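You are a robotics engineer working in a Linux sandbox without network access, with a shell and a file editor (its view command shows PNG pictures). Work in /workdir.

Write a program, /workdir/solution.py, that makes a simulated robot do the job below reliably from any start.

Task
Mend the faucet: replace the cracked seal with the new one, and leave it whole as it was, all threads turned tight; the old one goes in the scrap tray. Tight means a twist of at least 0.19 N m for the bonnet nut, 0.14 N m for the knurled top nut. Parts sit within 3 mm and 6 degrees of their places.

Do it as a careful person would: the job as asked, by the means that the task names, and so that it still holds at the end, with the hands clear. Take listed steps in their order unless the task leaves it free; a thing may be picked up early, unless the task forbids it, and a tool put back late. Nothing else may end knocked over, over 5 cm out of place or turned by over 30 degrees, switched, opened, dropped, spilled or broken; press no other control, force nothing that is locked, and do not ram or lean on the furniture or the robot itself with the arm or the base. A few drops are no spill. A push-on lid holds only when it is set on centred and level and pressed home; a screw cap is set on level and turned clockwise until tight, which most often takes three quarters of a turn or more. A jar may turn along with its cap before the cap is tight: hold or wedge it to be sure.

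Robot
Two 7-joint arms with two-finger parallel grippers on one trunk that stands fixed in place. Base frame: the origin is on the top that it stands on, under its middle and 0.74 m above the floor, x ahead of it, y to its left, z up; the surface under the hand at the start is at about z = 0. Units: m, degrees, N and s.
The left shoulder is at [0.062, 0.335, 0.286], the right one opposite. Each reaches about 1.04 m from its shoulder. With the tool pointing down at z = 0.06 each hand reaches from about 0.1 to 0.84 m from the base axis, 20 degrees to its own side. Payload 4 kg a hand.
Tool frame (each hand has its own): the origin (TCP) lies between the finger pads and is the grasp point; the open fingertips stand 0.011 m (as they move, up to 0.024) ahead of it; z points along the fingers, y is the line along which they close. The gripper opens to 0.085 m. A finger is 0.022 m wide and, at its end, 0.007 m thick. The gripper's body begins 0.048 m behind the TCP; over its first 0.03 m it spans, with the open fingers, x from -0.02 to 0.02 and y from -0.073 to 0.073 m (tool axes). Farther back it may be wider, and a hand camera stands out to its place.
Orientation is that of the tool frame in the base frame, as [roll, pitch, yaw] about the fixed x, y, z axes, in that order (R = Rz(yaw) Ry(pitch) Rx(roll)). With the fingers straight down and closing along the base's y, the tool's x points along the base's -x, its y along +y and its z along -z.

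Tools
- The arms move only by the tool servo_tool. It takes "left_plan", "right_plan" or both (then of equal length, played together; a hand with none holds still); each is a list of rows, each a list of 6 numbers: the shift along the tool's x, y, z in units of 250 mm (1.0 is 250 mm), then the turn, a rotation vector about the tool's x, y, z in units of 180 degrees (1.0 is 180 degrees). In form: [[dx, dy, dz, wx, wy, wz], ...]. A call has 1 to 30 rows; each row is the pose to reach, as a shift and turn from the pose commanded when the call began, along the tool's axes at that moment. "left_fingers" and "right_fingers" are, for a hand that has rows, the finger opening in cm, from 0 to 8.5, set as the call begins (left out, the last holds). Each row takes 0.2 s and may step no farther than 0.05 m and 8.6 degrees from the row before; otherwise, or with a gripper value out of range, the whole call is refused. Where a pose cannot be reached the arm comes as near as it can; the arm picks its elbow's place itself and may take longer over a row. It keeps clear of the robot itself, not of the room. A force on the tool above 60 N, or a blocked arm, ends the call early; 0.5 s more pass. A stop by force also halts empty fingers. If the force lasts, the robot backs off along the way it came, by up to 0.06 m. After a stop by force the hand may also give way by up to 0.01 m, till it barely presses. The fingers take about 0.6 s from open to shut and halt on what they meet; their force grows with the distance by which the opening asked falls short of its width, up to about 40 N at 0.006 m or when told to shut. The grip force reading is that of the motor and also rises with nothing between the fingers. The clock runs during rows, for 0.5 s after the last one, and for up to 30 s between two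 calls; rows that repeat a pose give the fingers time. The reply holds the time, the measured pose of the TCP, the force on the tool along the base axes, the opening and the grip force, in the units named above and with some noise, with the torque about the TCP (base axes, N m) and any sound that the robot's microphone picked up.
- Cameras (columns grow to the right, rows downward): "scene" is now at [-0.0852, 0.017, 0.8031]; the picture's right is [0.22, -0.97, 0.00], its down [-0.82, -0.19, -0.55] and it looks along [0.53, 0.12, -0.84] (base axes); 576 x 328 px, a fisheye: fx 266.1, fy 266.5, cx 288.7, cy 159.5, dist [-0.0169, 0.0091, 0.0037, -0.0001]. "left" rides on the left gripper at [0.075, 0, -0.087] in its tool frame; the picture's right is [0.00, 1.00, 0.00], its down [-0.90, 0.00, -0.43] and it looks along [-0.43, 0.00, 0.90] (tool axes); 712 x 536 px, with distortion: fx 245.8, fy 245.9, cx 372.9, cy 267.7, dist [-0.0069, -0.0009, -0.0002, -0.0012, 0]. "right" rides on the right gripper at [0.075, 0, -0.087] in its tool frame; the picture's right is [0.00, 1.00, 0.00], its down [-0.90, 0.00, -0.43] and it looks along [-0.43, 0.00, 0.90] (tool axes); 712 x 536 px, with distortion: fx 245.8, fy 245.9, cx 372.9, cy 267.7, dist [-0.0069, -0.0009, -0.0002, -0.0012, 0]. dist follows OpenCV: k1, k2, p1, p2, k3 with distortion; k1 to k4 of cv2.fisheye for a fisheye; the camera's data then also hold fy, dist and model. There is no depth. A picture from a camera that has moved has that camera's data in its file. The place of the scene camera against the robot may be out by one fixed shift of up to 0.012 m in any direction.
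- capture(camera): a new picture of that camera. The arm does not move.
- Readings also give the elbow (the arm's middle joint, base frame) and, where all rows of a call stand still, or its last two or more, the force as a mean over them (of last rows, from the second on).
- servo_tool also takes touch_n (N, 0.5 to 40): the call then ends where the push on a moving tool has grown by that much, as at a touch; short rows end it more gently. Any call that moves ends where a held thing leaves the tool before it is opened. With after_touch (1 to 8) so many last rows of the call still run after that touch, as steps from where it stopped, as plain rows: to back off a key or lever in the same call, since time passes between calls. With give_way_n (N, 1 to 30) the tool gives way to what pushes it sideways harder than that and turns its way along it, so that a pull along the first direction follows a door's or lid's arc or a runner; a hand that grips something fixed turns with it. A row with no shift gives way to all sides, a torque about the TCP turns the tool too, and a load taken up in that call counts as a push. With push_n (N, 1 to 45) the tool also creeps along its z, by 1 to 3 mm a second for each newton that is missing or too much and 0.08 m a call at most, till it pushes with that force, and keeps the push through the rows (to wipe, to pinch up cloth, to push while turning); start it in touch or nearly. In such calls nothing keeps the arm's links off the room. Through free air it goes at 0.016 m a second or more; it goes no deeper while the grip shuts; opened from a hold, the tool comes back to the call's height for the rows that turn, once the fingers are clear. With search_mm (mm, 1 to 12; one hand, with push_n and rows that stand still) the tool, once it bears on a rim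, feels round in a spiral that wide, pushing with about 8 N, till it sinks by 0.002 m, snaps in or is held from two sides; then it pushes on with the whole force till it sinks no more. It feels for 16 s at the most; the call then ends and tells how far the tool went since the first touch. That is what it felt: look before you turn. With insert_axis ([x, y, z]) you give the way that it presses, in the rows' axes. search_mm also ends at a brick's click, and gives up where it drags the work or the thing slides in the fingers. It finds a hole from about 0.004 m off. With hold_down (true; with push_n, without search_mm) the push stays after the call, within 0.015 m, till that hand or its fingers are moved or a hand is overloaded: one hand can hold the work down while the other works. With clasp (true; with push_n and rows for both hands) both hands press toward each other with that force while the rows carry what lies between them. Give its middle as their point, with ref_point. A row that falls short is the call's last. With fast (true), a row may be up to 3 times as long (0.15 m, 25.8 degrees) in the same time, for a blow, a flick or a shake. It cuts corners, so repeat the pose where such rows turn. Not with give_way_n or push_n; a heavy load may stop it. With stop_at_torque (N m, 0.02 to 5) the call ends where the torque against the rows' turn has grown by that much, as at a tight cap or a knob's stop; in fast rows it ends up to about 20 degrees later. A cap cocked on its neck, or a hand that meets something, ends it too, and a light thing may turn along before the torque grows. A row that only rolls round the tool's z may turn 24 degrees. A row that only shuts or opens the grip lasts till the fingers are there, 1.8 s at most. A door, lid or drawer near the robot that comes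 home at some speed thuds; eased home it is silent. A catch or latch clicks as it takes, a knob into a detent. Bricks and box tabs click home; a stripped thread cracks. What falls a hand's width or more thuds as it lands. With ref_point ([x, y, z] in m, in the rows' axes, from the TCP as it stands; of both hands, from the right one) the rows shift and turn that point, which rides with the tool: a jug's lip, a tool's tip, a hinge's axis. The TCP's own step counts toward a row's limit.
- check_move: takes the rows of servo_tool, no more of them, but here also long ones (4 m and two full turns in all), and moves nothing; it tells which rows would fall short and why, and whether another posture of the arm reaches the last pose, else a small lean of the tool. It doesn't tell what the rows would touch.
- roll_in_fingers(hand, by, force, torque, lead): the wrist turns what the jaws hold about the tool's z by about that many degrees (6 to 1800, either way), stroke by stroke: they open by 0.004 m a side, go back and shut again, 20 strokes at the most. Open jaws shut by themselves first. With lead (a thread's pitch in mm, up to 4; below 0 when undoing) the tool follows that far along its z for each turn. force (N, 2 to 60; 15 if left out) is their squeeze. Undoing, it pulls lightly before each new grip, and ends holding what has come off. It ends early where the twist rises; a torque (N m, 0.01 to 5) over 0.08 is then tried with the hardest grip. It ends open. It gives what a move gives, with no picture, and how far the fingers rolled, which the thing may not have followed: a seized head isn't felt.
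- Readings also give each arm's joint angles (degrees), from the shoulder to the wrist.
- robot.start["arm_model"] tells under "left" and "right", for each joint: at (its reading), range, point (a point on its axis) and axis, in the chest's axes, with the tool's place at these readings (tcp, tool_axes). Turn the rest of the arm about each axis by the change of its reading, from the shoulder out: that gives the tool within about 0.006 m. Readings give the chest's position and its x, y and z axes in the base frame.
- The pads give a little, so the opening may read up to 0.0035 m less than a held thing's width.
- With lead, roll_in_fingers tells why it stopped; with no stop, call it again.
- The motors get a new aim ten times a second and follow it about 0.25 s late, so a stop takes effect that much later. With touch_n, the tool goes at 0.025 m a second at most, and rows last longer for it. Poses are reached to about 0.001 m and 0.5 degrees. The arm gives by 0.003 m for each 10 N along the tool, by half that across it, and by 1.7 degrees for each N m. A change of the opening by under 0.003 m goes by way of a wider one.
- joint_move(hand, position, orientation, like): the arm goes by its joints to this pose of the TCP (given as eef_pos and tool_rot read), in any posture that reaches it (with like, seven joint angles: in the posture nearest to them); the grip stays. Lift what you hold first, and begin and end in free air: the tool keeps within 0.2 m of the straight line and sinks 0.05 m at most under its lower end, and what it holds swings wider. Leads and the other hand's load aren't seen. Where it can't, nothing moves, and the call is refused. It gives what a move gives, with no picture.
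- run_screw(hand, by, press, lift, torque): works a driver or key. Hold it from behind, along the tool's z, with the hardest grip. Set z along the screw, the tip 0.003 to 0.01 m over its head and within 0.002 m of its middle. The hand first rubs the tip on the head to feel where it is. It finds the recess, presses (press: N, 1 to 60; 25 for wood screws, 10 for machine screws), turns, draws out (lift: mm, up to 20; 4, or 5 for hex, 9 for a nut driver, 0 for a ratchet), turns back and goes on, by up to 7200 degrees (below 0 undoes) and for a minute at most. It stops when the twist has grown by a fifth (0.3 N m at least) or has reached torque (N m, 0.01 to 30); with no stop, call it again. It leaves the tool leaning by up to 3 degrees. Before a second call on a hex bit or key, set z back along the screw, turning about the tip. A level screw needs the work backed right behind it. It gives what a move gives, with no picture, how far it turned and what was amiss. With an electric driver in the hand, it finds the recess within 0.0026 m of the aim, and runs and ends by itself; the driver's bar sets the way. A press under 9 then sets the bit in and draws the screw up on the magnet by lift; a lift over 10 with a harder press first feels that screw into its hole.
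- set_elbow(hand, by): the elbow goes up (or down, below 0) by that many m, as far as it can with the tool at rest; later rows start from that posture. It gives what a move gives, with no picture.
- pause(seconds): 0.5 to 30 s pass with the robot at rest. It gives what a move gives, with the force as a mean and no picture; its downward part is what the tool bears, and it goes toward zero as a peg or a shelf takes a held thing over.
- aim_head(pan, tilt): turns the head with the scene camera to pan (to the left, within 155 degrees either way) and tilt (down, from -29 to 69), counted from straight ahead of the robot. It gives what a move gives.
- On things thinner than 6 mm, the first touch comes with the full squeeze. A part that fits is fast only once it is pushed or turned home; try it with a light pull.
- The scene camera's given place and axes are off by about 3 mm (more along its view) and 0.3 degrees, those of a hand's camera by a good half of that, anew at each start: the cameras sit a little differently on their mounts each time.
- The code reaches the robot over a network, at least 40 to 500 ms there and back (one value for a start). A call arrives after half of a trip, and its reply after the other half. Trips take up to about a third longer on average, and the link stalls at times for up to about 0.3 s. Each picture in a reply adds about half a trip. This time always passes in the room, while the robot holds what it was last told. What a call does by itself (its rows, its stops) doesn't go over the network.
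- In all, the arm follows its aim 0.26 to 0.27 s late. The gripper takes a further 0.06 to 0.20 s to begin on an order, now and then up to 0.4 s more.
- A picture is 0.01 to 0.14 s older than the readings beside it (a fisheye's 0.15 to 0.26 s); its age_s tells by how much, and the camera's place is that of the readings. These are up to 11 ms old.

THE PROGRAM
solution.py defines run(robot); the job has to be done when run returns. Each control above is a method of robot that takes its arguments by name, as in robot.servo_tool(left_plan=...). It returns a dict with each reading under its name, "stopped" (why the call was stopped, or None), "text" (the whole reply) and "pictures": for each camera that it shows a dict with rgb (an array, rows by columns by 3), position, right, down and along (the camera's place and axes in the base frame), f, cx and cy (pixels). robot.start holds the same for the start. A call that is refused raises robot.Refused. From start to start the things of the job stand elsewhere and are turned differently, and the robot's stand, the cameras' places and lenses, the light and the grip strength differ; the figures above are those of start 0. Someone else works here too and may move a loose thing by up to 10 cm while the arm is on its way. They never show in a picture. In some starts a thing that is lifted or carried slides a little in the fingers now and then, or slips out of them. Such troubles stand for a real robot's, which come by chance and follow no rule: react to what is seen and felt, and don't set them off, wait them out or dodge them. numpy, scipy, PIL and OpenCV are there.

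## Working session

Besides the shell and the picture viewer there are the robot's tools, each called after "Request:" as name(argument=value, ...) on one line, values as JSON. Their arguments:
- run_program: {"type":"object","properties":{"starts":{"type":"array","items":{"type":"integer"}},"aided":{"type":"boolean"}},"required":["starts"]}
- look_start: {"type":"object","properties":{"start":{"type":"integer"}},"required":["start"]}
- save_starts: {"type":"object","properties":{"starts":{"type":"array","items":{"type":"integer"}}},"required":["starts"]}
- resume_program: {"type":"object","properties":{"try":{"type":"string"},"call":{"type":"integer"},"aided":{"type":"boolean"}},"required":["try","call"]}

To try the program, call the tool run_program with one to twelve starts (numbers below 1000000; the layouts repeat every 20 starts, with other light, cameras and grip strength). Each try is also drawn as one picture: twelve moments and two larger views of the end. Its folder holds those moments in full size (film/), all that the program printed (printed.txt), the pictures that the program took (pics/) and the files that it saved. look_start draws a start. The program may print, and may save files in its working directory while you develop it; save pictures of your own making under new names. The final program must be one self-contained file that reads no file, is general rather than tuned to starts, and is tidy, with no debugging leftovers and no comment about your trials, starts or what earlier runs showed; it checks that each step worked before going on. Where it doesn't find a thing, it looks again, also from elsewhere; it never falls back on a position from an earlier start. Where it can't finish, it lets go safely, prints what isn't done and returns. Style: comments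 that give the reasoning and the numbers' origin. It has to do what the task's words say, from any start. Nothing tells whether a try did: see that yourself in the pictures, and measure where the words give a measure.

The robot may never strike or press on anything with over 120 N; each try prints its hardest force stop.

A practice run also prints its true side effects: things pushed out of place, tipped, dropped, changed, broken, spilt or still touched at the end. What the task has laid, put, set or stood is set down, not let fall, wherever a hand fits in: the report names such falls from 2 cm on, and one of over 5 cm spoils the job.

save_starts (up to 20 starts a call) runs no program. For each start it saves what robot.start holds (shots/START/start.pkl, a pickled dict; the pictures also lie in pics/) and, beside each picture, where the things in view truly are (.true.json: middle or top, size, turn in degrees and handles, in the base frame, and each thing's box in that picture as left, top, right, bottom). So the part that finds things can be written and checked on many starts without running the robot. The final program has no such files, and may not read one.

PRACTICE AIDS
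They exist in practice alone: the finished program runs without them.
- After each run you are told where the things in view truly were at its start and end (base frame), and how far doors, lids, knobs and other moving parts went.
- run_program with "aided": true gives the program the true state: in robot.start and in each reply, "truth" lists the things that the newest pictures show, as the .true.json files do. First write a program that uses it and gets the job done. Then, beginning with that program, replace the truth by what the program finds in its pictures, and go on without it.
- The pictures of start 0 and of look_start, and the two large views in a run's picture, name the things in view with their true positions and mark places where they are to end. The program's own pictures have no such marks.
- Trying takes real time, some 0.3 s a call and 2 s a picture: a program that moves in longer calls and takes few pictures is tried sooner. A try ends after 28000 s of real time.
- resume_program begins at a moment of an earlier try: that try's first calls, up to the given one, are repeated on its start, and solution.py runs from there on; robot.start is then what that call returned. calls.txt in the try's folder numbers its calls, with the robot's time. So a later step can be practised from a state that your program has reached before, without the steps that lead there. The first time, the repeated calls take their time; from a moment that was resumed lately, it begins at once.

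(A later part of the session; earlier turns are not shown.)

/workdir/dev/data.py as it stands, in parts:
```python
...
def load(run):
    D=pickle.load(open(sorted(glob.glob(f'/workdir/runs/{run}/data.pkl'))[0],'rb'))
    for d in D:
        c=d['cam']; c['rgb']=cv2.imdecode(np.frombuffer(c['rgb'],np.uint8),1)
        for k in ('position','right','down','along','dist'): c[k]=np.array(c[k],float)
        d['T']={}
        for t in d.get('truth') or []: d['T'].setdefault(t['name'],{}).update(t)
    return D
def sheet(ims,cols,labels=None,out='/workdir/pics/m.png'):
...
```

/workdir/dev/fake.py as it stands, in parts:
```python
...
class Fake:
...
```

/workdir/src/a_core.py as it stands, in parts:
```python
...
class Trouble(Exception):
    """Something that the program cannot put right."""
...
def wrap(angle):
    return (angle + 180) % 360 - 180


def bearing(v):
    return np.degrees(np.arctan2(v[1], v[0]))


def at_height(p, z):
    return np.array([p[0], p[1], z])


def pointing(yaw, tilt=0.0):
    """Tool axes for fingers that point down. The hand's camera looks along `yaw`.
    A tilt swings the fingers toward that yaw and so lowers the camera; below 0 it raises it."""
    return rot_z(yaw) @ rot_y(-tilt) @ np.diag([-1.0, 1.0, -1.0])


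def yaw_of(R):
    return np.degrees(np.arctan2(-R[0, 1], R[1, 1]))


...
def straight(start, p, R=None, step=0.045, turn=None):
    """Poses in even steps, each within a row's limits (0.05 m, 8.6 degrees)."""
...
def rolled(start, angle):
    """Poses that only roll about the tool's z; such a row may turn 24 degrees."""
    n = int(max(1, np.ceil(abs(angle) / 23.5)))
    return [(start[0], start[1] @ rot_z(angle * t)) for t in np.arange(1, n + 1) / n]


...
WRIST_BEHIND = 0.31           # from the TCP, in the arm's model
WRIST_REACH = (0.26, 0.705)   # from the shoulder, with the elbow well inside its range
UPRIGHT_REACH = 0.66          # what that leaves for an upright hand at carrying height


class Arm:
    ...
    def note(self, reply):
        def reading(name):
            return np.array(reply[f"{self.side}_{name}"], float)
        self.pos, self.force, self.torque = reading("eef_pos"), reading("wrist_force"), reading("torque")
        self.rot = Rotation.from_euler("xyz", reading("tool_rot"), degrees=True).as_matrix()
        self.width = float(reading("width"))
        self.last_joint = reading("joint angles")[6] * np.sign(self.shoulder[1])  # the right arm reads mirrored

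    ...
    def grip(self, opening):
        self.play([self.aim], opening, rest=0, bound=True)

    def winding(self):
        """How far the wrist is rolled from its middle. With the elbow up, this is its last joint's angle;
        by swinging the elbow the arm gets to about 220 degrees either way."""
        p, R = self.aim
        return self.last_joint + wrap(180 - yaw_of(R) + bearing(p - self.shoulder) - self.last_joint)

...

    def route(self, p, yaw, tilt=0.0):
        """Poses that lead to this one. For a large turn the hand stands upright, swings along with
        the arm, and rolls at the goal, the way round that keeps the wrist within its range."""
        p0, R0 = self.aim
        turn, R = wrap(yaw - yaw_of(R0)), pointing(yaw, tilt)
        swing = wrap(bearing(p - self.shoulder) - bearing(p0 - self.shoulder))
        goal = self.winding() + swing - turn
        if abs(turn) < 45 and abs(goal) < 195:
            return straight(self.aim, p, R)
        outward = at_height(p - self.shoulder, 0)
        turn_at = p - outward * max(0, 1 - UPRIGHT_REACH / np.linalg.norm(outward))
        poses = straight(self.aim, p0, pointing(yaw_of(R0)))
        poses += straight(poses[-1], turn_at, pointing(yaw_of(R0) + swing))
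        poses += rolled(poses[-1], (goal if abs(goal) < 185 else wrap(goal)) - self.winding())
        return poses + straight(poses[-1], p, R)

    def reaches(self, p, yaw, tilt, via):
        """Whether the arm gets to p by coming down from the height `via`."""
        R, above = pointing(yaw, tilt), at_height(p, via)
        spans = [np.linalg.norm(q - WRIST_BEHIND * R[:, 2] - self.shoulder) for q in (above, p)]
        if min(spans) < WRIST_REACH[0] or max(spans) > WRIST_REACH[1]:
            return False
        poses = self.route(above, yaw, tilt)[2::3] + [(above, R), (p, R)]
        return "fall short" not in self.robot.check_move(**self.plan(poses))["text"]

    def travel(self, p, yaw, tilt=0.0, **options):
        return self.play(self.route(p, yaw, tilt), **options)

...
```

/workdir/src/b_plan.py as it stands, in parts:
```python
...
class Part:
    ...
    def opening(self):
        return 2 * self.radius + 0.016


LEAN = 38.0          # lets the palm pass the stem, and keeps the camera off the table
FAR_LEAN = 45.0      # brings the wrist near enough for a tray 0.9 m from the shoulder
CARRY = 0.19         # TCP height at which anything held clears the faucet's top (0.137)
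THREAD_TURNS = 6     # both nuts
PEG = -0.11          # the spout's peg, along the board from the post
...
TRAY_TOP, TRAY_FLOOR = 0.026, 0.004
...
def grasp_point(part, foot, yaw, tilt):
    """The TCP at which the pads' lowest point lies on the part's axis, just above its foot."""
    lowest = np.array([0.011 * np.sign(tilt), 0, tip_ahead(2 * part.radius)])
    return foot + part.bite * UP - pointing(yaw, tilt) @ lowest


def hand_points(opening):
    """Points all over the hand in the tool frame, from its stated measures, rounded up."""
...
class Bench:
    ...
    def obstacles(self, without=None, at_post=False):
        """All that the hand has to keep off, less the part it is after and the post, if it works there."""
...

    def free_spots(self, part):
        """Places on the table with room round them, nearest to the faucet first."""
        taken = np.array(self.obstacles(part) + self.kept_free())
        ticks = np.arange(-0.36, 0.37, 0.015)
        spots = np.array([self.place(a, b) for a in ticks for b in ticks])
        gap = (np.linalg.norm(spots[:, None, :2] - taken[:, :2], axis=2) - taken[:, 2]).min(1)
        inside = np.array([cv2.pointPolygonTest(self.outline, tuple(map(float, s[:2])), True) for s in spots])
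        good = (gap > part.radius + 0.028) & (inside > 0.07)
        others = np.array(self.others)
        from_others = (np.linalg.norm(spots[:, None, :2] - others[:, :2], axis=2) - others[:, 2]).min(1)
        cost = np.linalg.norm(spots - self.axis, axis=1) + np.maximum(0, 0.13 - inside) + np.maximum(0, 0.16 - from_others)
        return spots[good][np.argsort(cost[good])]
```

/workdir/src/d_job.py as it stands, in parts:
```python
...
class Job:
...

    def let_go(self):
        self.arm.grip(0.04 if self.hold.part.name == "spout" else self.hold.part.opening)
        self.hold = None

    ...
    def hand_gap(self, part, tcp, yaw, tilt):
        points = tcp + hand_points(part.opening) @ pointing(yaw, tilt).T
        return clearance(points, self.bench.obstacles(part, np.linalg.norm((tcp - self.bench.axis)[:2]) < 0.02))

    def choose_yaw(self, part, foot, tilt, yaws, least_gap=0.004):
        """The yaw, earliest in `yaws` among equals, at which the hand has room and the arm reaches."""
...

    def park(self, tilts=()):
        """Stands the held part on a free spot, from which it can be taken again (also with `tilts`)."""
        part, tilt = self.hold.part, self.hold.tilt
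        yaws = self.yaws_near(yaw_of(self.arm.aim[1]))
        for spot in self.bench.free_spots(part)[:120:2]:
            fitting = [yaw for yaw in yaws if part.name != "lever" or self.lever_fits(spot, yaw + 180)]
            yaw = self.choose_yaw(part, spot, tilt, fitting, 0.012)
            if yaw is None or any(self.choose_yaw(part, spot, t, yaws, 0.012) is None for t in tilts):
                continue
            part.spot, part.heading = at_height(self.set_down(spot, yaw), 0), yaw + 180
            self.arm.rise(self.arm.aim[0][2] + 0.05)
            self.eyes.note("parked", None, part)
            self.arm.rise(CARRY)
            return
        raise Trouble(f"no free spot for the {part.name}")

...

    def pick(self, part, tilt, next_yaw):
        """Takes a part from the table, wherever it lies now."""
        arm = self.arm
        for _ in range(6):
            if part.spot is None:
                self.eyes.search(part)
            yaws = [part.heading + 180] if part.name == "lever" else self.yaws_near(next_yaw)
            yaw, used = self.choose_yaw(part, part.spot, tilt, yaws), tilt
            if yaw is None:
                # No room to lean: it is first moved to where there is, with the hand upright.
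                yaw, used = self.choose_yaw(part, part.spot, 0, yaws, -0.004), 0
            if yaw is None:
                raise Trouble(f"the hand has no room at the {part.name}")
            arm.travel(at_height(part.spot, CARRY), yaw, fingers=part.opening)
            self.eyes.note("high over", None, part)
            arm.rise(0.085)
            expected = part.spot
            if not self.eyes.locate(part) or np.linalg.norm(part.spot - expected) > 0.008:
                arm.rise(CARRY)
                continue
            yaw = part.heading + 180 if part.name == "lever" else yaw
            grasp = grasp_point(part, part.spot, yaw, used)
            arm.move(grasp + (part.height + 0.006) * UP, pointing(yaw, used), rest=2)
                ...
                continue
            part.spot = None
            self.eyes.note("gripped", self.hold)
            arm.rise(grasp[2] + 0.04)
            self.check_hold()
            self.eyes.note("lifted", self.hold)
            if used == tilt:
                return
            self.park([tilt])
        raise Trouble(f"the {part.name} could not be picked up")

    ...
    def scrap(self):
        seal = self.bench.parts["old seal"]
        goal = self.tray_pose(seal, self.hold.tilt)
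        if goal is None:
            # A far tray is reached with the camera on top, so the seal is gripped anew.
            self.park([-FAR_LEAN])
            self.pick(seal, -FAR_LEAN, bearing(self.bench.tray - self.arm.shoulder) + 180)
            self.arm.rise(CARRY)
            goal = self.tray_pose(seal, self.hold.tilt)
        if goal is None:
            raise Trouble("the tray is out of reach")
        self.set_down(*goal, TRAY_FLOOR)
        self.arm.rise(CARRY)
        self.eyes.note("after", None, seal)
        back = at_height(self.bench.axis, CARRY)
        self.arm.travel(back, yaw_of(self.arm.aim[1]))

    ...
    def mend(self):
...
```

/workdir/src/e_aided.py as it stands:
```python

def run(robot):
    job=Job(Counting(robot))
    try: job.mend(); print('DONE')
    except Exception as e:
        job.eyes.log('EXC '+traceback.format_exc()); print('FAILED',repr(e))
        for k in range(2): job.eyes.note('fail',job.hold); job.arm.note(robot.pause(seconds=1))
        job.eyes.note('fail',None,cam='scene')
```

```bash
cd /workdir; cat dev/fake.py dev/fk.sh; cat dev/data.py dev/cam.py dev/last.sh
```

```text
import sys,os,json,glob,pickle,time
os.environ['OMP_NUM_THREADS']='1'
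S='/workdir/src/'
exec(''.join(open(S+f).read() for f in ('a_core.py','b_plan.py','c_truth.py','d_job.py')))
os.makedirs('/tmp/fk',exist_ok=True); os.chdir('/tmp/fk')
FAUCET={6:[0.6,0.11]}
class Fake:
    class Refused(Exception): pass
    def __init__(s,n):
        s.start=pickle.load(open(f'/workdir/shots/{n}/start.pkl','rb')); s.r={k:v for k,v in s.start.items() if k!='pictures'}
        s.th={}
        for f in glob.glob(f'/workdir/shots/{n}/pics/*.true.json'):
            for t in json.load(open(f))['things']: s.th.setdefault(t['name'],{}).update(t)
        if n==2: s.th['scrap tray']=dict(name='scrap tray',top=[0.16,-0.22,0.004],yaw=90); s.th['faucet leaflet']=dict(name='faucet leaflet',centre=[-0.216,0.085,0.133],yaw=77)
        if n==6: s.th['knurled top nut']=dict(name='knurled top nut',centre=[0.6,0.11,0.129],yaw=-180,tilt=0); s.th['faucet leaflet']=dict(name='faucet leaflet',centre=[0.6,-0.2,0.133],yaw=180)
        s.pose={h:(np.array(s.r[h+'_eef_pos']),pointing(0)) for h in ('left','right')}; s.sh={'left':np.array([0.062,0.335,0.286]),'right':np.array([0.062,-0.335,0.286])}
        s.t=0; s.worst=180; s.low=9; s.short=[]
    def reply(s,stop=None): return {**s.r,'stopped':stop,'text':'','time_s':round(s.t,1)}
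    def servo_tool(s,**k):
        h='left' if 'left_plan' in k else 'right'; rows=np.array(k[h+'_plan']); p0,R0=s.pose[h]; assert 1<=len(rows)<=30
        ps=[(p0+R0@r[:3]*0.25,R0@expm(r[3:]*np.pi)) for r in rows]; prev=(p0,R0); stop=None
        fn=sys._getframe(1); names=[]
        while fn: names.append(fn.f_code.co_name); fr=fn; loc=fn.f_locals if fn.f_code.co_name in('shut_on','feel_axis','screw_on','unscrew') else None; names.append(loc); fn=fn.f_back
        L=lambda n: names[names.index(n)+1]
        for p,R in ps:
            w=np.degrees(logm(prev[1].T@R)); d=np.linalg.norm(p-prev[0])
            assert d<=0.05 and (np.linalg.norm(w)<=8.6 or (np.hypot(w[0],w[1])<1e-3 and d<1e-5 and abs(w[2])<=24)),(d,w,[n for n in names if isinstance(n,str)])
            s.t+=max(0.2,d/0.025 if 'touch_n' in k else 0); prev=(p,R)
            q=s.r[h+'_joint angles']=list(s.r[h+'_joint angles']); sg=np.sign(s.sh[h][1]); q[6]+=wrap(sg*(180-yaw_of(R)+bearing(p-s.sh[h]))-q[6]); sp=np.linalg.norm(p-0.31*R[:,2]-s.sh[h])
            if abs(q[6])>215 or not 0.25<sp<0.725: s.short.append((h,[n for n in names if isinstance(n,str)][2:6],0,round(q[6]),round(sp,3)))
            if 'stop_at_torque' in k and L('screw_on').get('stroke')==5: stop='torque'; break
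        s.t+=0.7; s.pose[h]=prev
        s.r[h+'_eef_pos']=prev[0].tolist(); s.r[h+'_tool_rot']=Rotation.from_matrix(prev[1]).as_euler('xyz',degrees=True).tolist()
        f=k.get(h+'_fingers')
        if f: s.r[h+'_width']=f/100
        if f==0:
            s.r[h+'_width']=0.024 if 'feel_axis' in names else (TUBE_WIDTH if L('shut_on')['part'].name=='spout' else 2*L('shut_on')['part'].radius) if 'shut_on' in names else 2*job.hold.part.radius
        s.r[h+'_wrist_force']=[0,0,-9 if 'pull_meets_thread' in names and 'screw_on' in names else 0]; s.r[h+'_torque']=[0,0,0.4]
        if 'set_down' in names and f: print('   set',job.hold.part.name,(rot_z(-job.bench.heading)@(job.held_foot()-job.bench.axis)).round(3)[:2],'yaw',round(yaw_of(prev[1])),'tilt',job.hold.tilt,end=';')
        return s.reply(stop)
    def aim_head(s,**k): return s.reply()
    def set_elbow(s,**k): return s.reply()
    def check_move(s,**k):
        assert len(k['left_plan'])<=30; s.low+=1; return {'text':'ok'}
    def capture(s,camera): return {'pictures':{camera:{'rgb':np.zeros((2,2,3),np.uint8)}},'truth':list(s.th.values()),'text':''}
Eyes.locate=lambda s,part: True
Eyes.log=lambda s,t: None
for n in map(int,sys.argv[1:]):
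    t0=time.time(); f=Fake(n); job=Job(f); print(n,end=' ')
    try: job.mend(); res='ok'
    except Trouble as e: res=repr(e)
    seen=[]; [seen.append(x) for x in f.short if x[:3] not in [y[:3] for y in seen]]
    print('\n  ->',res,'sim',round(f.t),'cpu',round(time.time()-t0),'checks',f.low-9,seen[:6])
cd /workdir/dev; (python3 fake.py 0 1 2 3 4 5 6 7 8 9 > /tmp/f1.txt 2>&1 & python3 fake.py 10 11 12 13 14 15 16 17 18 19 > /tmp/f2.txt 2>&1; wait); cat /tmp/f1.txt /tmp/f2.txt | sed 's/   set //g; s/ tilt 0.0//g; s/ tilt 0//g; s/ yaw / /g; s/  */ /g; s/np.float64//g; s/top nut.*cracked seal \(.*cracked\)/\1/; s/top nut.*cracked/cracked/' | cut -c1-330
import pickle, cv2, numpy as np, glob
from PIL import Image, ImageDraw
def load(run):
    D=pickle.load(open(sorted(glob.glob(f'/workdir/runs/{run}/data.pkl'))[0],'rb'))
    for d in D:
        c=d['cam']; c['rgb']=cv2.imdecode(np.frombuffer(c['rgb'],np.uint8),1)
        for k in ('position','right','down','along','dist'): c[k]=np.array(c[k],float)
        d['T']={}
        for t in d.get('truth') or []: d['T'].setdefault(t['name'],{}).update(t)
    return D
def sheet(ims,cols,labels=None,out='/workdir/pics/m.png'):
    w=max(i.shape[1] for i in ims); h=max(i.shape[0] for i in ims)
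    S=Image.new('RGB',(w*cols,h*((len(ims)+cols-1)//cols)))
    for k,a in enumerate(ims):
        a=Image.fromarray(np.ascontiguousarray(a))
        if labels: ImageDraw.Draw(a).text((3,3),str(labels[k]),fill=(255,255,0))
        S.paste(a,((k%cols)*w,(k//cols)*h))
    S.save(out)
import numpy as np, cv2, json, glob
from PIL import Image
def load(path):
    c=json.load(open(path[:-4]+'.json')); c={k:(np.array(v) if isinstance(v,list) else v) for k,v in c.items()}
    c['rgb']=np.array(Image.open(path).convert('RGB')); return c
def pic(run,n): return load(sorted(glob.glob(f'/workdir/runs/{run}*/pics/{n}*.png'))[0])
def project(c,P):
    d=np.asarray(P,float)-c['position']
    z=d@c['along']; x=d@c['right']/z; y=d@c['down']/z
    k=c['dist']
    if c['model']=='fisheye':
        r=np.hypot(x,y)+1e-12; t=np.arctan(r); s=t*(1+k[0]*t**2+k[1]*t**4+k[2]*t**6+k[3]*t**8)/r
        x,y=x*s,y*s
    else:
        r2=x*x+y*y; s=1+k[0]*r2+k[1]*r2**2+k[4]*r2**3
        x,y=x*s+2*k[2]*x*y+k[3]*(r2+2*x*x), y*s+k[2]*(r2+2*y*y)+2*k[3]*x*y
    return np.stack([c['cx']+c['f']*x,c['cy']+c['fy']*y],-1)
def rect(c,o,u,v,ur,vr,res):
    a=np.arange(ur[0],ur[1],res); b=np.arange(vr[1],vr[0],-res)
    P=np.array(o)+a[None,:,None]*np.array(u)+b[:,None,None]*np.array(v)
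    uv=project(c,P).astype(np.float32)
    im=cv2.remap(c['rgb'],uv[...,0],uv[...,1],cv2.INTER_CUBIC)
    for t in np.arange(np.ceil(ur[0]*100),ur[1]*100):
        x=int(round((t/100-ur[0])/res)); im[::4,x:x+1]=(0,255,255); cv2.putText(im,f'{int(t*10)}',(x+1,10),0,0.35,(255,255,0))
    for t in np.arange(np.ceil(vr[0]*100),vr[1]*100):
        y=int(round((vr[1]-t/100)/res)); im[y:y+1,::4]=(0,255,255); cv2.putText(im,f'{int(t*10)}',(0,y-1),0,0.35,(255,255,0))
    return im
#!/bin/bash
date; cd /workdir/runs; d=$(ls -d * | tail -1); echo $d; cat $d/printed.txt
```

```bash
cd /workdir; ls start0/pics shots/3/pics; python3 -c "
import sys; sys.path.insert(0,'dev')
from data import *
ims=[];L=[]
for n in (2,3,13,16):
    D=load(f'012_start{n}')
    for d in D:
        if d['tag'] in ('scene','high'): ims.append(d['cam']['rgb']);L.append((n,d['tag']))
sheet(ims,2,L)
"
```

```text
shots/3/pics:
000_left.json
000_left.png
000_left.true.json
000_right.json
000_right.png
000_right.true.json
000_scene.json
000_scene.png
000_scene.true.json

start0/pics:
000_left.json
000_left.png
000_right.json
000_right.png
000_scene.json
000_scene.png
```

View /workdir/pics/m.png

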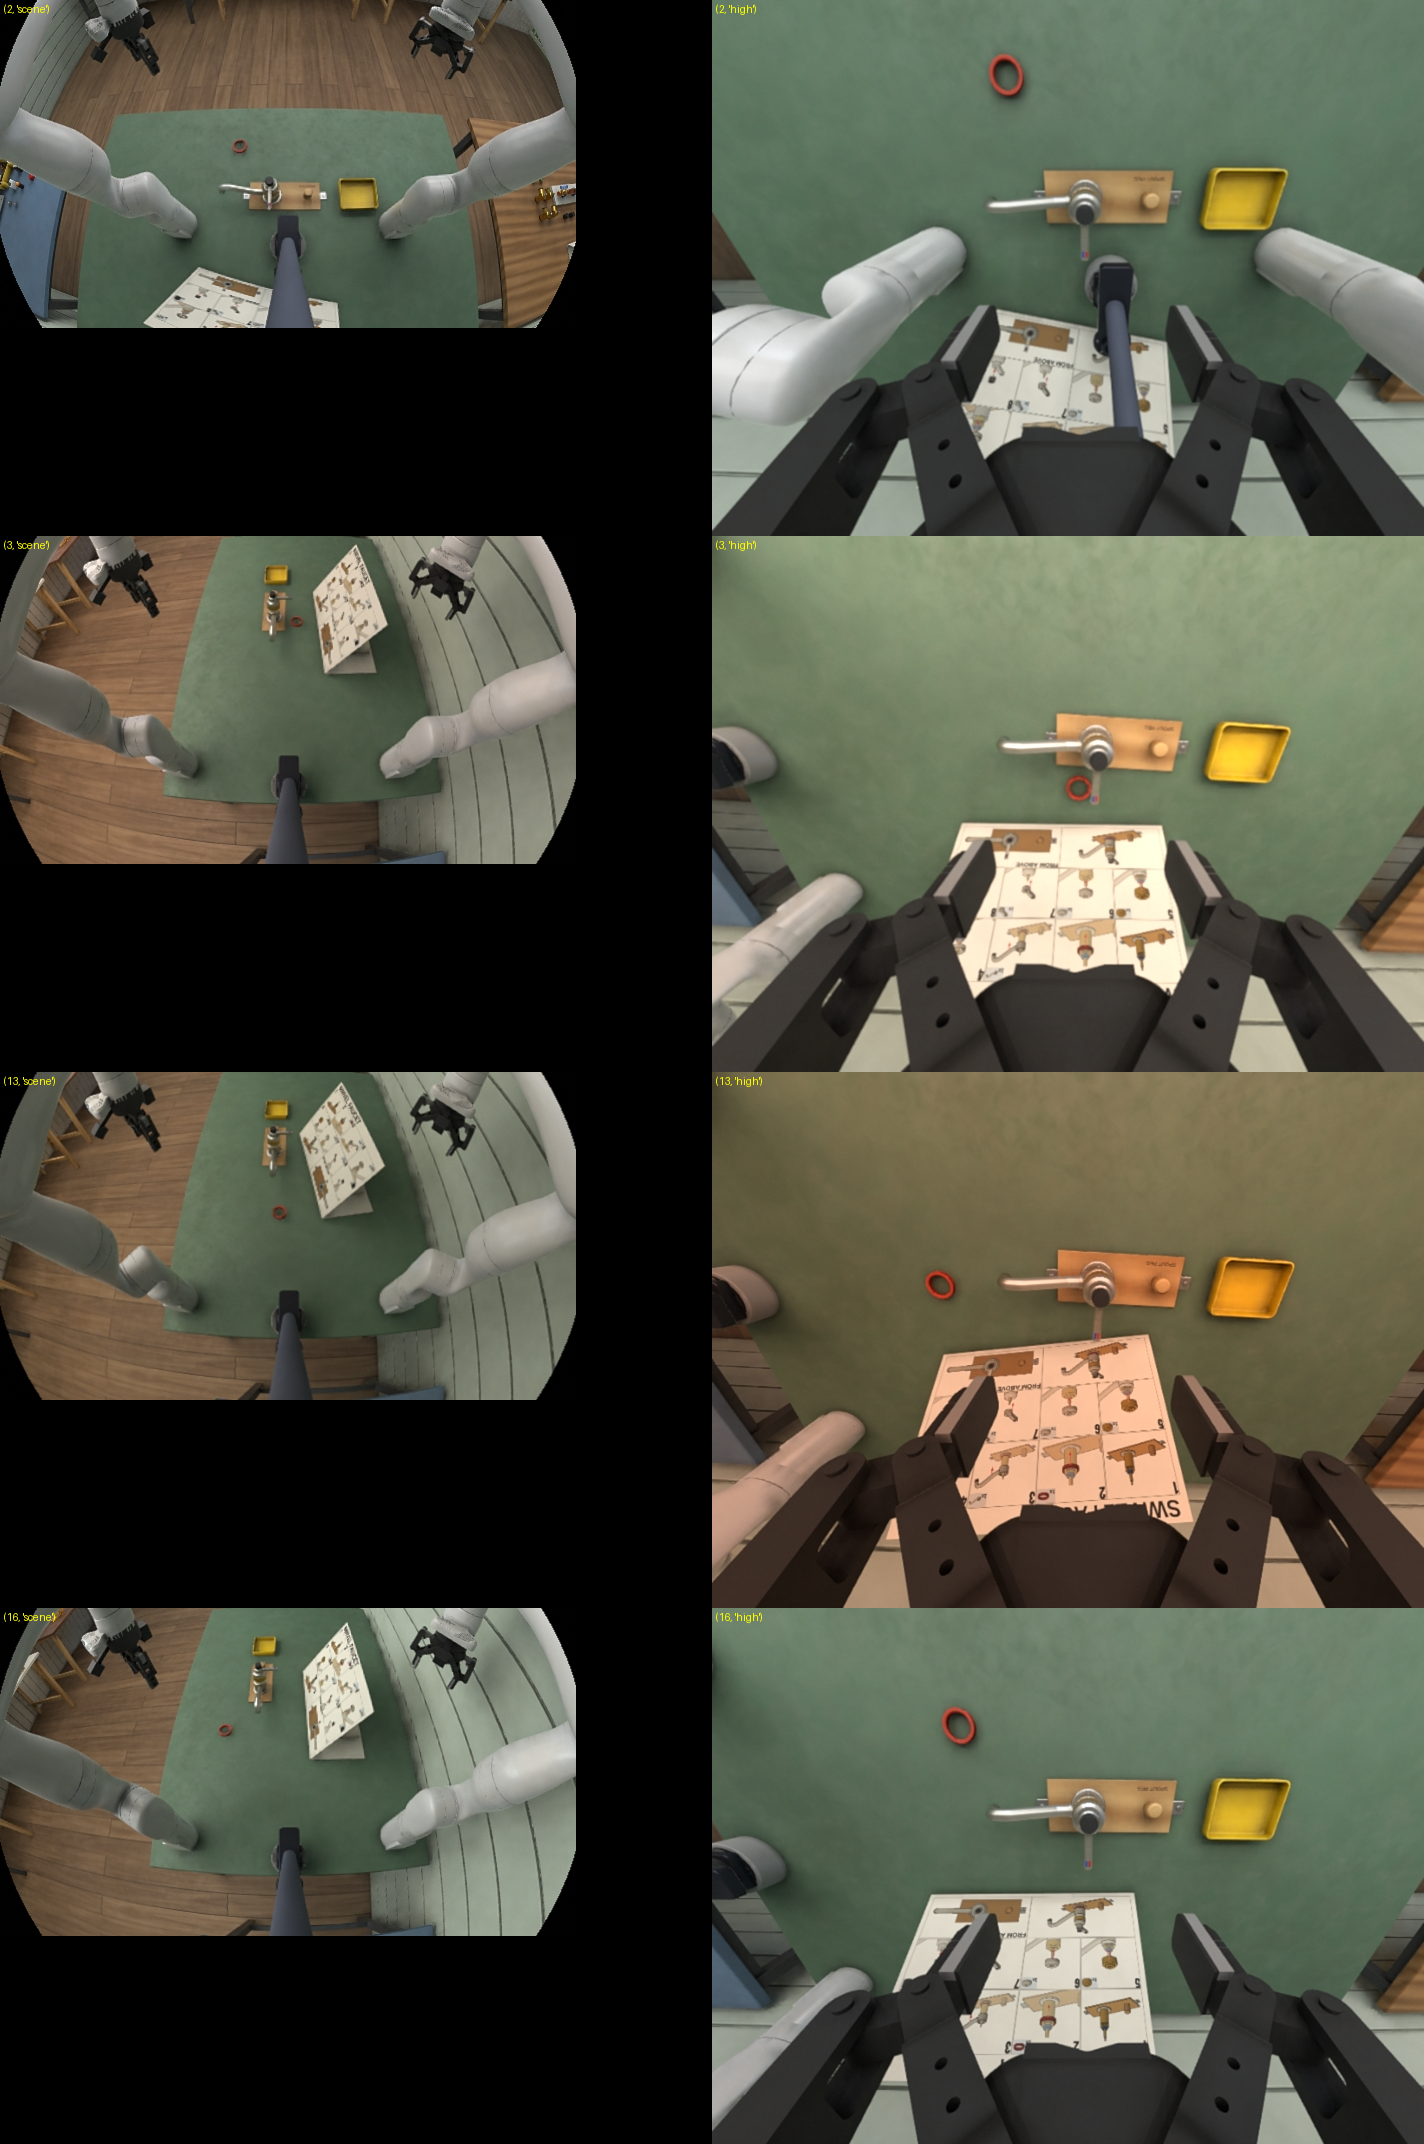

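```bash
cd /workdir/dev; cat > /tmp/dbg.py <<'E'
import sys
sys.argv=['x']
exec(open('/workdir/dev/fake.py').read())
for n in (1,3,16):
    f=Fake(n); job=Job(f)
    try: job.mend()
    except Trouble as e: print(e)
    b=job.bench; seal=b.parts['old seal']; print(b.tray,b.tray_heading,b.axis)
    for tilt in (-45,):
      for shift in (0,0.012):
        spot=at_height(b.tray-[shift,0,0],TRAY_FLOOR)
        for yaw in (135,150,165,180,195,210):
            tcp=grasp_point(seal,spot,yaw,tilt); R=pointing(yaw,tilt)
            pts=tcp+hand_points(seal.opening)@R.T
            o=np.array(b.obstacles(seal)); d=np.maximum(np.hypot(pts[:,None,0]-o[:,0],pts[:,None,1]-o[:,1])-o[:,2],pts[:,None,2]-o[:,3]); i,j=np.unravel_index(d.argmin(),d.shape)
            print(tilt,shift,yaw,round(d.min(),4),hand_points(seal.opening)[i].round(3),o[j].round(3),[round(np.linalg.norm(q-0.31*R[:,2]-job.arm.shoulder),3) for q in (tcp,at_height(tcp,0.19))])
E
python3 /tmp/dbg.py
```

```text
   set top nut [ 0.09 -0.09] yaw -59 tilt 0;   set lever [ 0.15 -0.09] yaw -45 tilt 0.0;   set dome [-0.015  0.105] yaw 135 tilt 0.0;   set bonnet nut [0.21  0.015] yaw -14 tilt 0;   set glide ring [-0.15  -0.105] yaw -75 tilt 38.0;   set cracked seal [-0.105  0.105] yaw 0 tilt 38.0;the tray is out of reach
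[0.87 0.11 0.  ] -180.0 [0.5999981  0.10999835 0.        ]
-45 0 135 0.0007 [-0.011 -0.041 -0.007] [0.881 0.157 0.004 0.026] [np.float64(0.657), np.float64(0.668)]
-45 0 150 0.0005 [-0.011 -0.041 -0.007] [0.874 0.157 0.004 0.026] [np.float64(0.628), np.float64(0.639)]
-45 0 165 0.0004 [0.011 0.041 0.018] [0.874 0.063 0.004 0.026] [np.float64(0.618), np.float64(0.629)]
-45 0 180 0.002 [0.    0.041 0.005] [0.866 0.063 0.004 0.026] [np.float64(0.629), np.float64(0.64)]
-45 0 195 0.0004 [ 0.011 -0.041  0.018] [0.874 0.157 0.004 0.026] [np.float64(0.659), np.float64(0.67)]
-45 0 210 0.0005 [-0.011  0.041 -0.007] [0.874 0.063 0.004 0.026] [np.float64(0.704), np.float64(0.714)]
-45 0.012 135 0.0005 [-0.011  0.041 -0.007] [0.813 0.094 0.004 0.026] [np.float64(0.645), np.float64(0.656)]
-45 0.012 150 0.0005 [-0.011 -0.041 -0.007] [0.859 0.157 0.004 0.026] [np.float64(0.616), np.float64(0.627)]
-45 0.012 165 0.0003 [0.011 0.041 0.018] [0.859 0.063 0.004 0.026] [np.float64(0.607), np.float64(0.618)]
-45 0.012 180 0.0022 [-0.011  0.041 -0.007] [0.836 0.063 0.004 0.026] [np.float64(0.618), np.float64(0.629)]
-45 0.012 195 0.0003 [ 0.011 -0.041  0.018] [0.859 0.157 0.004 0.026] [np.float64(0.649), np.float64(0.659)]
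-45 0.012 210 0.0005 [-0.011  0.041 -0.007] [0.859 0.063 0.004 0.026] [np.float64(0.694), np.float64(0.704)]
   set top nut [ 0.09 -0.09] yaw -62 tilt 0;   set lever [ 0.15  -0.075] yaw -45 tilt 0.0;   set dome [ 0.12 -0.15] yaw -90 tilt 0.0;   set bonnet nut [ 0.21  -0.015] yaw -17 tilt 0;   set glide ring [-0.15  -0.105] yaw -75 tilt 38.0;   set cracked seal [0.135 0.075] yaw 0 tilt 38.0;the tray is out of reach
[0.92 0.06 0.  ] -180.0 [0.65 0.06 0.  ]
-45 0 135 0.0007 [-0.011 -0.041 -0.007] [0.931 0.107 0.004 0.026] [np.float64(0.708), np.float64(0.718)]
-45 0 150 0.0005 [-0.011 -0.041 -0.007] [0.924 0.107 0.004 0.026] [np.float64(0.682), np.float64(0.693)]
-45 0 165 0.0004 [0.011 0.041 0.018] [0.924 0.013 0.004 0.026] [np.float64(0.676), np.float64(0.686)]
-45 0 180 0.002 [ 0.    -0.041  0.005] [0.916 0.107 0.004 0.026] [np.float64(0.69), np.float64(0.7)]
-45 0 195 0.0004 [ 0.011 -0.041  0.018] [0.924 0.107 0.004 0.026] [np.float64(0.722), np.float64(0.732)]
-45 0 210 0.0005 [-0.011  0.041 -0.007] [0.924 0.013 0.004 0.026] [np.float64(0.769), np.float64(0.777)]
-45 0.012 135 0.0005 [-0.011  0.041 -0.007] [0.863 0.044 0.004 0.026] [np.float64(0.697), np.float64(0.706)]
-45 0.012 150 0.0005 [-0.011 -0.041 -0.007] [0.909 0.107 0.004 0.026] [np.float64(0.671), np.float64(0.681)]
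-45 0.012 165 0.0003 [0.011 0.041 0.018] [0.909 0.013 0.004 0.026] [np.float64(0.665), np.float64(0.675)]
-45 0.012 180 0.0022 [-0.011  0.041 -0.007] [0.886 0.013 0.004 0.026] [np.float64(0.679), np.float64(0.689)]
-45 0.012 195 0.0003 [ 0.011 -0.041  0.018] [0.909 0.107 0.004 0.026] [np.float64(0.712), np.float64(0.721)]
-45 0.012 210 0.0005 [-0.011  0.041 -0.007] [0.909 0.013 0.004 0.026] [np.float64(0.758), np.float64(0.767)]
   set top nut [ 0.09 -0.09] yaw -58 tilt 0;   set lever [ 0.09 -0.15] yaw 45 tilt 0.0;   set dome [ 0.21  -0.015] yaw -45 tilt 0.0;   set bonnet nut [0.15  0.075] yaw 47 tilt 0;   set glide ring [-0.15  -0.105] yaw -75 tilt 38.0;   set cracked seal [-0.225 -0.15 ] yaw -45 tilt 38.0;the tray is out of reach
[0.92 0.11 0.  ] -180.0 [0.65 0.11 0.  ]
-45 0 135 0.0007 [-0.011 -0.041 -0.007] [0.931 0.157 0.004 0.026] [np.float64(0.698), np.float64(0.708)]
-45 0 150 0.0005 [-0.011 -0.041 -0.007] [0.924 0.157 0.004 0.026] [np.float64(0.668), np.float64(0.679)]
-45 0 165 0.0004 [0.011 0.041 0.018] [0.924 0.063 0.004 0.026] [np.float64(0.657), np.float64(0.668)]
-45 0 180 0.002 [0.    0.041 0.005] [0.916 0.063 0.004 0.026] [np.float64(0.667), np.float64(0.677)]
-45 0 195 0.0004 [ 0.011 -0.041  0.018] [0.924 0.157 0.004 0.026] [np.float64(0.696), np.float64(0.706)]
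-45 0 210 0.0005 [-0.011  0.041 -0.007] [0.924 0.063 0.004 0.026] [np.float64(0.74), np.float64(0.749)]
-45 0.012 135 0.0005 [-0.011  0.041 -0.007] [0.863 0.094 0.004 0.026] [np.float64(0.686), np.float64(0.696)]
-45 0.012 150 0.0005 [-0.011 -0.041 -0.007] [0.909 0.157 0.004 0.026] [np.float64(0.657), np.float64(0.667)]
-45 0.012 165 0.0003 [0.011 0.041 0.018] [0.909 0.063 0.004 0.026] [np.float64(0.646), np.float64(0.656)]
-45 0.012 180 0.0022 [-0.011  0.041 -0.007] [0.886 0.063 0.004 0.026] [np.float64(0.656), np.float64(0.666)]
-45 0.012 195 0.0003 [ 0.011 -0.041  0.018] [0.909 0.157 0.004 0.026] [np.float64(0.685), np.float64(0.695)]
-45 0.012 210 0.0005 [-0.011  0.041 -0.007] [0.909 0.063 0.004 0.026] [np.float64(0.729), np.float64(0.738)]
```

```bash
cd /workdir; python3 -c "
import pickle,numpy as np
s=pickle.load(open('shots/0/start.pkl','rb'))
m=s['arm_model']['left']
for k,v in m.items(): print(k,np.round(v,3).tolist())
"; cat dev/kin.py | head -50; grep -h -i 'reach\|short' runs/01[2-4]*/printed.txt | head -30
```

```text
at [23.01, 0.88, -7.04, 91.89, 0.11, 87.24, 149.92]
range [[-175.0, 175.0], [-126.0, 126.0], [-175.0, 175.0], [2.0, 145.0], [-175.0, 175.0], [-117.0, 117.0], [-175.0, 175.0]]
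point [[0.06, 0.33, -0.128], [0.062, 0.335, 0.0], [0.068, 0.34, 0.21], [0.067, 0.333, 0.421], [0.244, 0.223, 0.411], [0.336, 0.17, 0.406], [0.336, 0.17, 0.238]]
axis [[0.0, 0.0, -1.0], [0.391, 0.92, 0.0], [0.014, -0.006, 1.0], [0.501, 0.866, -0.002], [0.864, -0.5, -0.048], [0.501, 0.866, 0.0], [0.0, 0.0, -1.0]]
class Kin:
    def __init__(s, start, side):
        m = start['arm_model'][side]
        C = np.array(start['chest axes'], float).T; o = np.array(start['chest position'], float)
        s.q0 = np.radians(m['at']); s.lim = np.radians(m['range'])
        s.pt = np.array(m['point'])@C.T+o; s.ax = np.array(m['axis'])@C.T
        s.ax /= np.linalg.norm(s.ax,axis=1)[:,None]
        s.tcp = C@m['tcp']+o; s.R = Rot.from_matrix(C@np.array(m['tool_axes']).T).as_matrix()
    def fk(s, q):
        R, t = np.eye(3), np.zeros(3); pts=[]; axs=[]
        Q = Rot.from_rotvec(s.ax*(q-s.q0)[:,None]).as_matrix()
        for i in range(7):
            pts.append(R@s.pt[i]+t); axs.append(R@s.ax[i])
            t = t+R@(s.pt[i]-Q[i]@s.pt[i]); R = R@Q[i]
        return R@s.tcp+t, R@s.R, np.array(pts), np.array(axs)
    def follow(s, q, poses):
        q = np.array(q, float); out=[]
        for p,R in poses:
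            for it in range(8):
                pp,RR,pts,axs = s.fk(q)
                e = np.r_[p-pp, 0.3*Rot.from_matrix(R@RR.T).as_rotvec()]
                if np.linalg.norm(e)<1e-3: break
                J = np.vstack([np.cross(axs, pp-pts).T, 0.3*axs.T])
                q += J.T@np.linalg.solve(J@J.T+1e-4*np.eye(6), e)
            out.append(q.copy())
        return np.array(out), np.linalg.norm(e)
def yawtilt(R):
    y = R[:,1]; yaw = np.degrees(np.arctan2(-y[0], y[1]))
    z = Rz(-yaw)@R[:,2]
    return yaw, np.degrees(np.arctan2(z[0], -z[2]))
def go(s, p, yaw, tilt=0, fingers=None, hold=0, **kw):
    y0,t0 = yawtilt(s.Rc); d=(yaw-y0+180)%360-180
    best=None
    for dd in (d, d-360*np.sign(d+1e-9)):
        n = max(1,int(np.ceil(max(np.linalg.norm(p-s.pc)/0.04, np.hypot(dd,tilt-t0)/8.0))))
        ps=[(s.pc+(np.array(p)-s.pc)*k/n, down(y0+dd*k/n, t0+(tilt-t0)*k/n)) for k in range(1,n+1)]
        qs,e = s.kin.follow(np.radians(s.J), ps)
        c=abs(qs[-1,6])
        if best is None or c<best[0]-0.35: best=(c,ps)
    ps=best[1]
    return s.run(ps+[ps[-1]]*hold, fingers, **kw)
Arm.go=go
def arms(robot):
    st={'r':robot.start}
    s0 = robot.start if 'arm_model' in robot.start else pickle.load(open('/workdir/shots/0/start.pkl','rb'))
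    out=[]
    for side in ('left','right'):
        a=Arm(robot,side,st); a.kin=Kin(s0,side); out.append(a)
    print('arm_model' in robot.start)
    return st,*out
       left hand out of reach, approached as far as the arm can: row 10 (row 10: joint 6 at its end (1 is at the shoulder); short by 0.028 m and 3.0 degrees)
       left hand out of reach, approached as far as the arm can: row 9 (row 9: joint 6 at its end (1 is at the shoulder); short by 0.006 m and 1.0 degrees)
       left hand out of reach, approached as far as the arm can: row 10 (row 10: joint 6 at its end (1 is at the shoulder); short by 0.029 m and 3.0 degrees)Traceback (most recent call last):
  File "<string>", line 5, in <module>
    for k,v in m.items(): print(k,np.round(v,3).tolist())
                                  ~~~~~~~~^^^^^
    return _wrapfunc(a, 'round', decimals=decimals, out=out)
    return _wrapit(obj, method, *args, **kwds)
    result = getattr(arr, method)(*args, **kwds)
numpy._core._exceptions._UFuncOutputCastingError: Cannot cast ufunc 'multiply' output from dtype('float64') to dtype('bool') with casting rule 'same_kind'
```

```bash
cd /workdir/src; python3 - <<'E'
import re
a=open('a_core.py').read()
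a=a.replace('''WRIST_REACH = (0.26, 0.705)   # from the shoulder, with the elbow well inside its range
UPRIGHT_REACH = 0.66          # what that leaves for an upright hand at carrying height
''','''WRIST_REACH = (0.26, 0.705)   # from the shoulder, with the elbow well inside its range
''')
old=a[a.index('    def route(self'):a.index('    def reaches(self')]
new='''    def drawn_in(self, p):
        """The point nearest to p, at its height, where the hand can stand upright."""
        outward = at_height(p - self.shoulder, 0)
        most = np.sqrt(WRIST_REACH[1] ** 2 - (p[2] + WRIST_BEHIND - self.shoulder[2]) ** 2)
        return p - outward * max(0, 1 - most / np.linalg.norm(outward))

    def route(self, p, yaw, tilt=0.0):
        """Poses that lead to this one. For a large turn the hand stands upright, swings along with
        the arm, and rolls at the goal, the way round that keeps the wrist within its range."""
        p0, R0 = self.aim
        turn, R = wrap(yaw - yaw_of(R0)), pointing(yaw, tilt)
        swing = wrap(bearing(p - self.shoulder) - bearing(p0 - self.shoulder))
        goal = self.winding() + swing - turn
        if abs(turn) < 45 and abs(goal) < 195:
            return straight(self.aim, p, R)
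        poses = straight(self.aim, self.drawn_in(p0), pointing(yaw_of(R0)))
        poses += straight(poses[-1], self.drawn_in(p), pointing(yaw_of(R0) + swing))
        poses += rolled(poses[-1], (goal if abs(goal) < 185 else wrap(goal)) - self.winding())
        return poses + straight(poses[-1], p, R)

'''
a=a.replace(old,new)
open('a_core.py','w').write(a)

d=open('d_job.py').read()
d=d.replace('''    def let_go(self):
        self.arm.grip(0.04 if self.hold.part.name == "spout" else self.hold.part.opening)
''','''    def let_go(self):
        self.arm.grip(0.04 if self.hold.part.name == "spout" else self.hold.part.narrow_opening)
''')
d=d.replace('''hand_points(part.opening) @''','''hand_points(part.narrow_opening if self.hold else part.opening) @''')
d=d.replace('''            if yaw is None or any(self.choose_yaw(part, spot, t, yaws, 0.012) is None for t in tilts):''','''            if yaw is None or any(self.choose_yaw(part, spot, t, yaws, 0.012) is None for t in tilts if t != tilt):''')
d=d.replace('''def park(self, tilts=()):
        """Stands the held part on a free spot, from which it can be taken again (also with `tilts`)."""''','''def park(self, tilts=(0,)):
        """Stands the held part on a free spot, over which the hand can also come with `tilts`."""''')
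d=d.replace("self.park([tilt])","self.park((0, tilt))").replace("self.park([-FAR_LEAN])","self.park((0, -FAR_LEAN))")
old=d[d.index("            yaw, used = self.choose_yaw(part, part.spot, tilt, yaws), tilt"):d.index('''            self.eyes.note("high over"''')]
new='''            yaw, used = self.choose_grasp(part, tilt, yaws)
            arm.travel(at_height(part.spot, CARRY), yaw, min(used, 0), fingers=part.opening)
'''
d=d.replace(old,new)
d=d.replace('''    def pick(self, part, tilt, next_yaw):''','''    def choose_grasp(self, part, tilt, yaws):
        """(yaw, tilt) for a part on the table. Where the tilt that is wanted has no room or reach,
        another one serves to move the part to a better spot first."""
        upright = np.allclose(self.arm.drawn_in(at_height(part.spot, CARRY)), at_height(part.spot, CARRY))
        for used, gap in ((tilt, 0.004), (0, 0.004), (-25, 0.004), (-FAR_LEAN, 0.004), (0, -0.004)):
            yaw = self.choose_yaw(part, part.spot, used, yaws, gap) if upright or used < 0 else None
            if yaw is not None:
                return yaw, used
        raise Trouble(f"the hand has no room at the {part.name}")

    def pick(self, part, tilt, next_yaw):''')
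open('d_job.py','w').write(d)

b=open('b_plan.py').read()
b=b.replace('''        return 2 * self.radius + 0.016
''','''        return 2 * self.radius + 0.016

    @property
    def narrow_opening(self):
        """Enough to let go of it, and little enough for the fingers to fit into the tray."""
        return 2 * self.radius + 0.009
''')
b=b.replace('''    def free_spots(self, part):''','''    def free_spots(self, part, shoulder):''')
b=b.replace('''np.maximum(0, 0.16 - from_others)
''','''np.maximum(0, 0.16 - from_others)
        cost += np.maximum(0, abs(np.linalg.norm((spots - shoulder)[:, :2], axis=1) - 0.47) - 0.12) * 3
''')
open('b_plan.py','w').write(b)
d=open('d_job.py').read()
d=d.replace("free_spots(part)","free_spots(part, self.arm.shoulder)")
open('d_job.py','w').write(d)
E
bash /workdir/dev/fk.sh
```

```text
0 cracked seal [-0.27 0. ] -75 tilt 38.0;
 -> ok sim 627 cpu 8 checks 19 []
1 cracked seal [-0.27 -0. ] -45 tilt 38.0;
 -> ok sim 619 cpu 7 checks 19 []
2 cracked seal [-0.27 -0. ] -165 tilt 38.0;
 -> ok sim 608 cpu 6 checks 19 []
3 [ 0.225 -0.105] -75 tilt 38.0;cracked seal [-0.27 0. ] 177 tilt -45.0;new seal [ 0.24 -0.09] 90;
 -> ok sim 674 cpu 11 checks 28 []
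4 cracked seal [-0.27 0. ] -45 tilt 38.0;
 -> ok sim 624 cpu 6 checks 19 []
5 cracked seal [-0.27 0. ] -60 tilt 38.0;
 -> ok sim 622 cpu 6 checks 19 []
6 cracked seal [-0.27 -0. ] -45 tilt 38.0;
 -> ok sim 615 cpu 7 checks 19 []
7 cracked seal [-0.27 0. ] -45 tilt 38.0;
 -> ok sim 610 cpu 6 checks 19 []
8 cracked seal [-0.27 0. ] -60 tilt 38.0;
 -> ok sim 635 cpu 6 checks 19 []
9 cracked seal [-0.27 0. ] -75 tilt 38.0;
 -> ok sim 616 cpu 8 checks 19 []
10 cracked seal [-0.27 -0. ] -75 tilt 38.0;
 -> ok sim 622 cpu 7 checks 19 []
11 cracked seal [-0.27 -0. ] -75 tilt 38.0;
 -> ok sim 615 cpu 8 checks 19 []
12 cracked seal [-0.27 0. ] -60 tilt 38.0;
 -> ok sim 630 cpu 6 checks 19 []
13 [ 0.285 -0.075] -90 tilt 38.0;cracked seal [-0.27 -0. ] 177 tilt -45.0;
 -> ok sim 636 cpu 10 checks 23 []
14 cracked seal [-0.27 -0. ] -60 tilt 38.0;
 -> ok sim 617 cpu 8 checks 19 []
15 [0.225 0.12 ] -60 tilt 38.0;cracked seal [-0.27 0. ] 177 tilt -45.0;
 -> ok sim 638 cpu 8 checks 23 []
16 [ 0.285 -0.03 ] -90 tilt 38.0;cracked seal [-0.27 0. ] -180 tilt -45.0;
 -> ok sim 642 cpu 8 checks 23 []
17 cracked seal [-0.27 -0. ] -75 tilt 38.0;
 -> ok sim 611 cpu 6 checks 19 []
18 cracked seal [-0.27 -0. ] -45 tilt 38.0;
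 -> ok sim 618 cpu 7 checks 20 []
19 cracked seal [-0.27 0. ] -60 tilt 38.0;
 -> ok sim 627 cpu 6 checks 19 []
```

```bash
cd /workdir/src; cat a_core.py b_plan.py c_truth.py d_job.py e_aided.py > ../solution.py; python3 -c "exec(open('/workdir/solution.py').read())"
```

```text
(no output)
```

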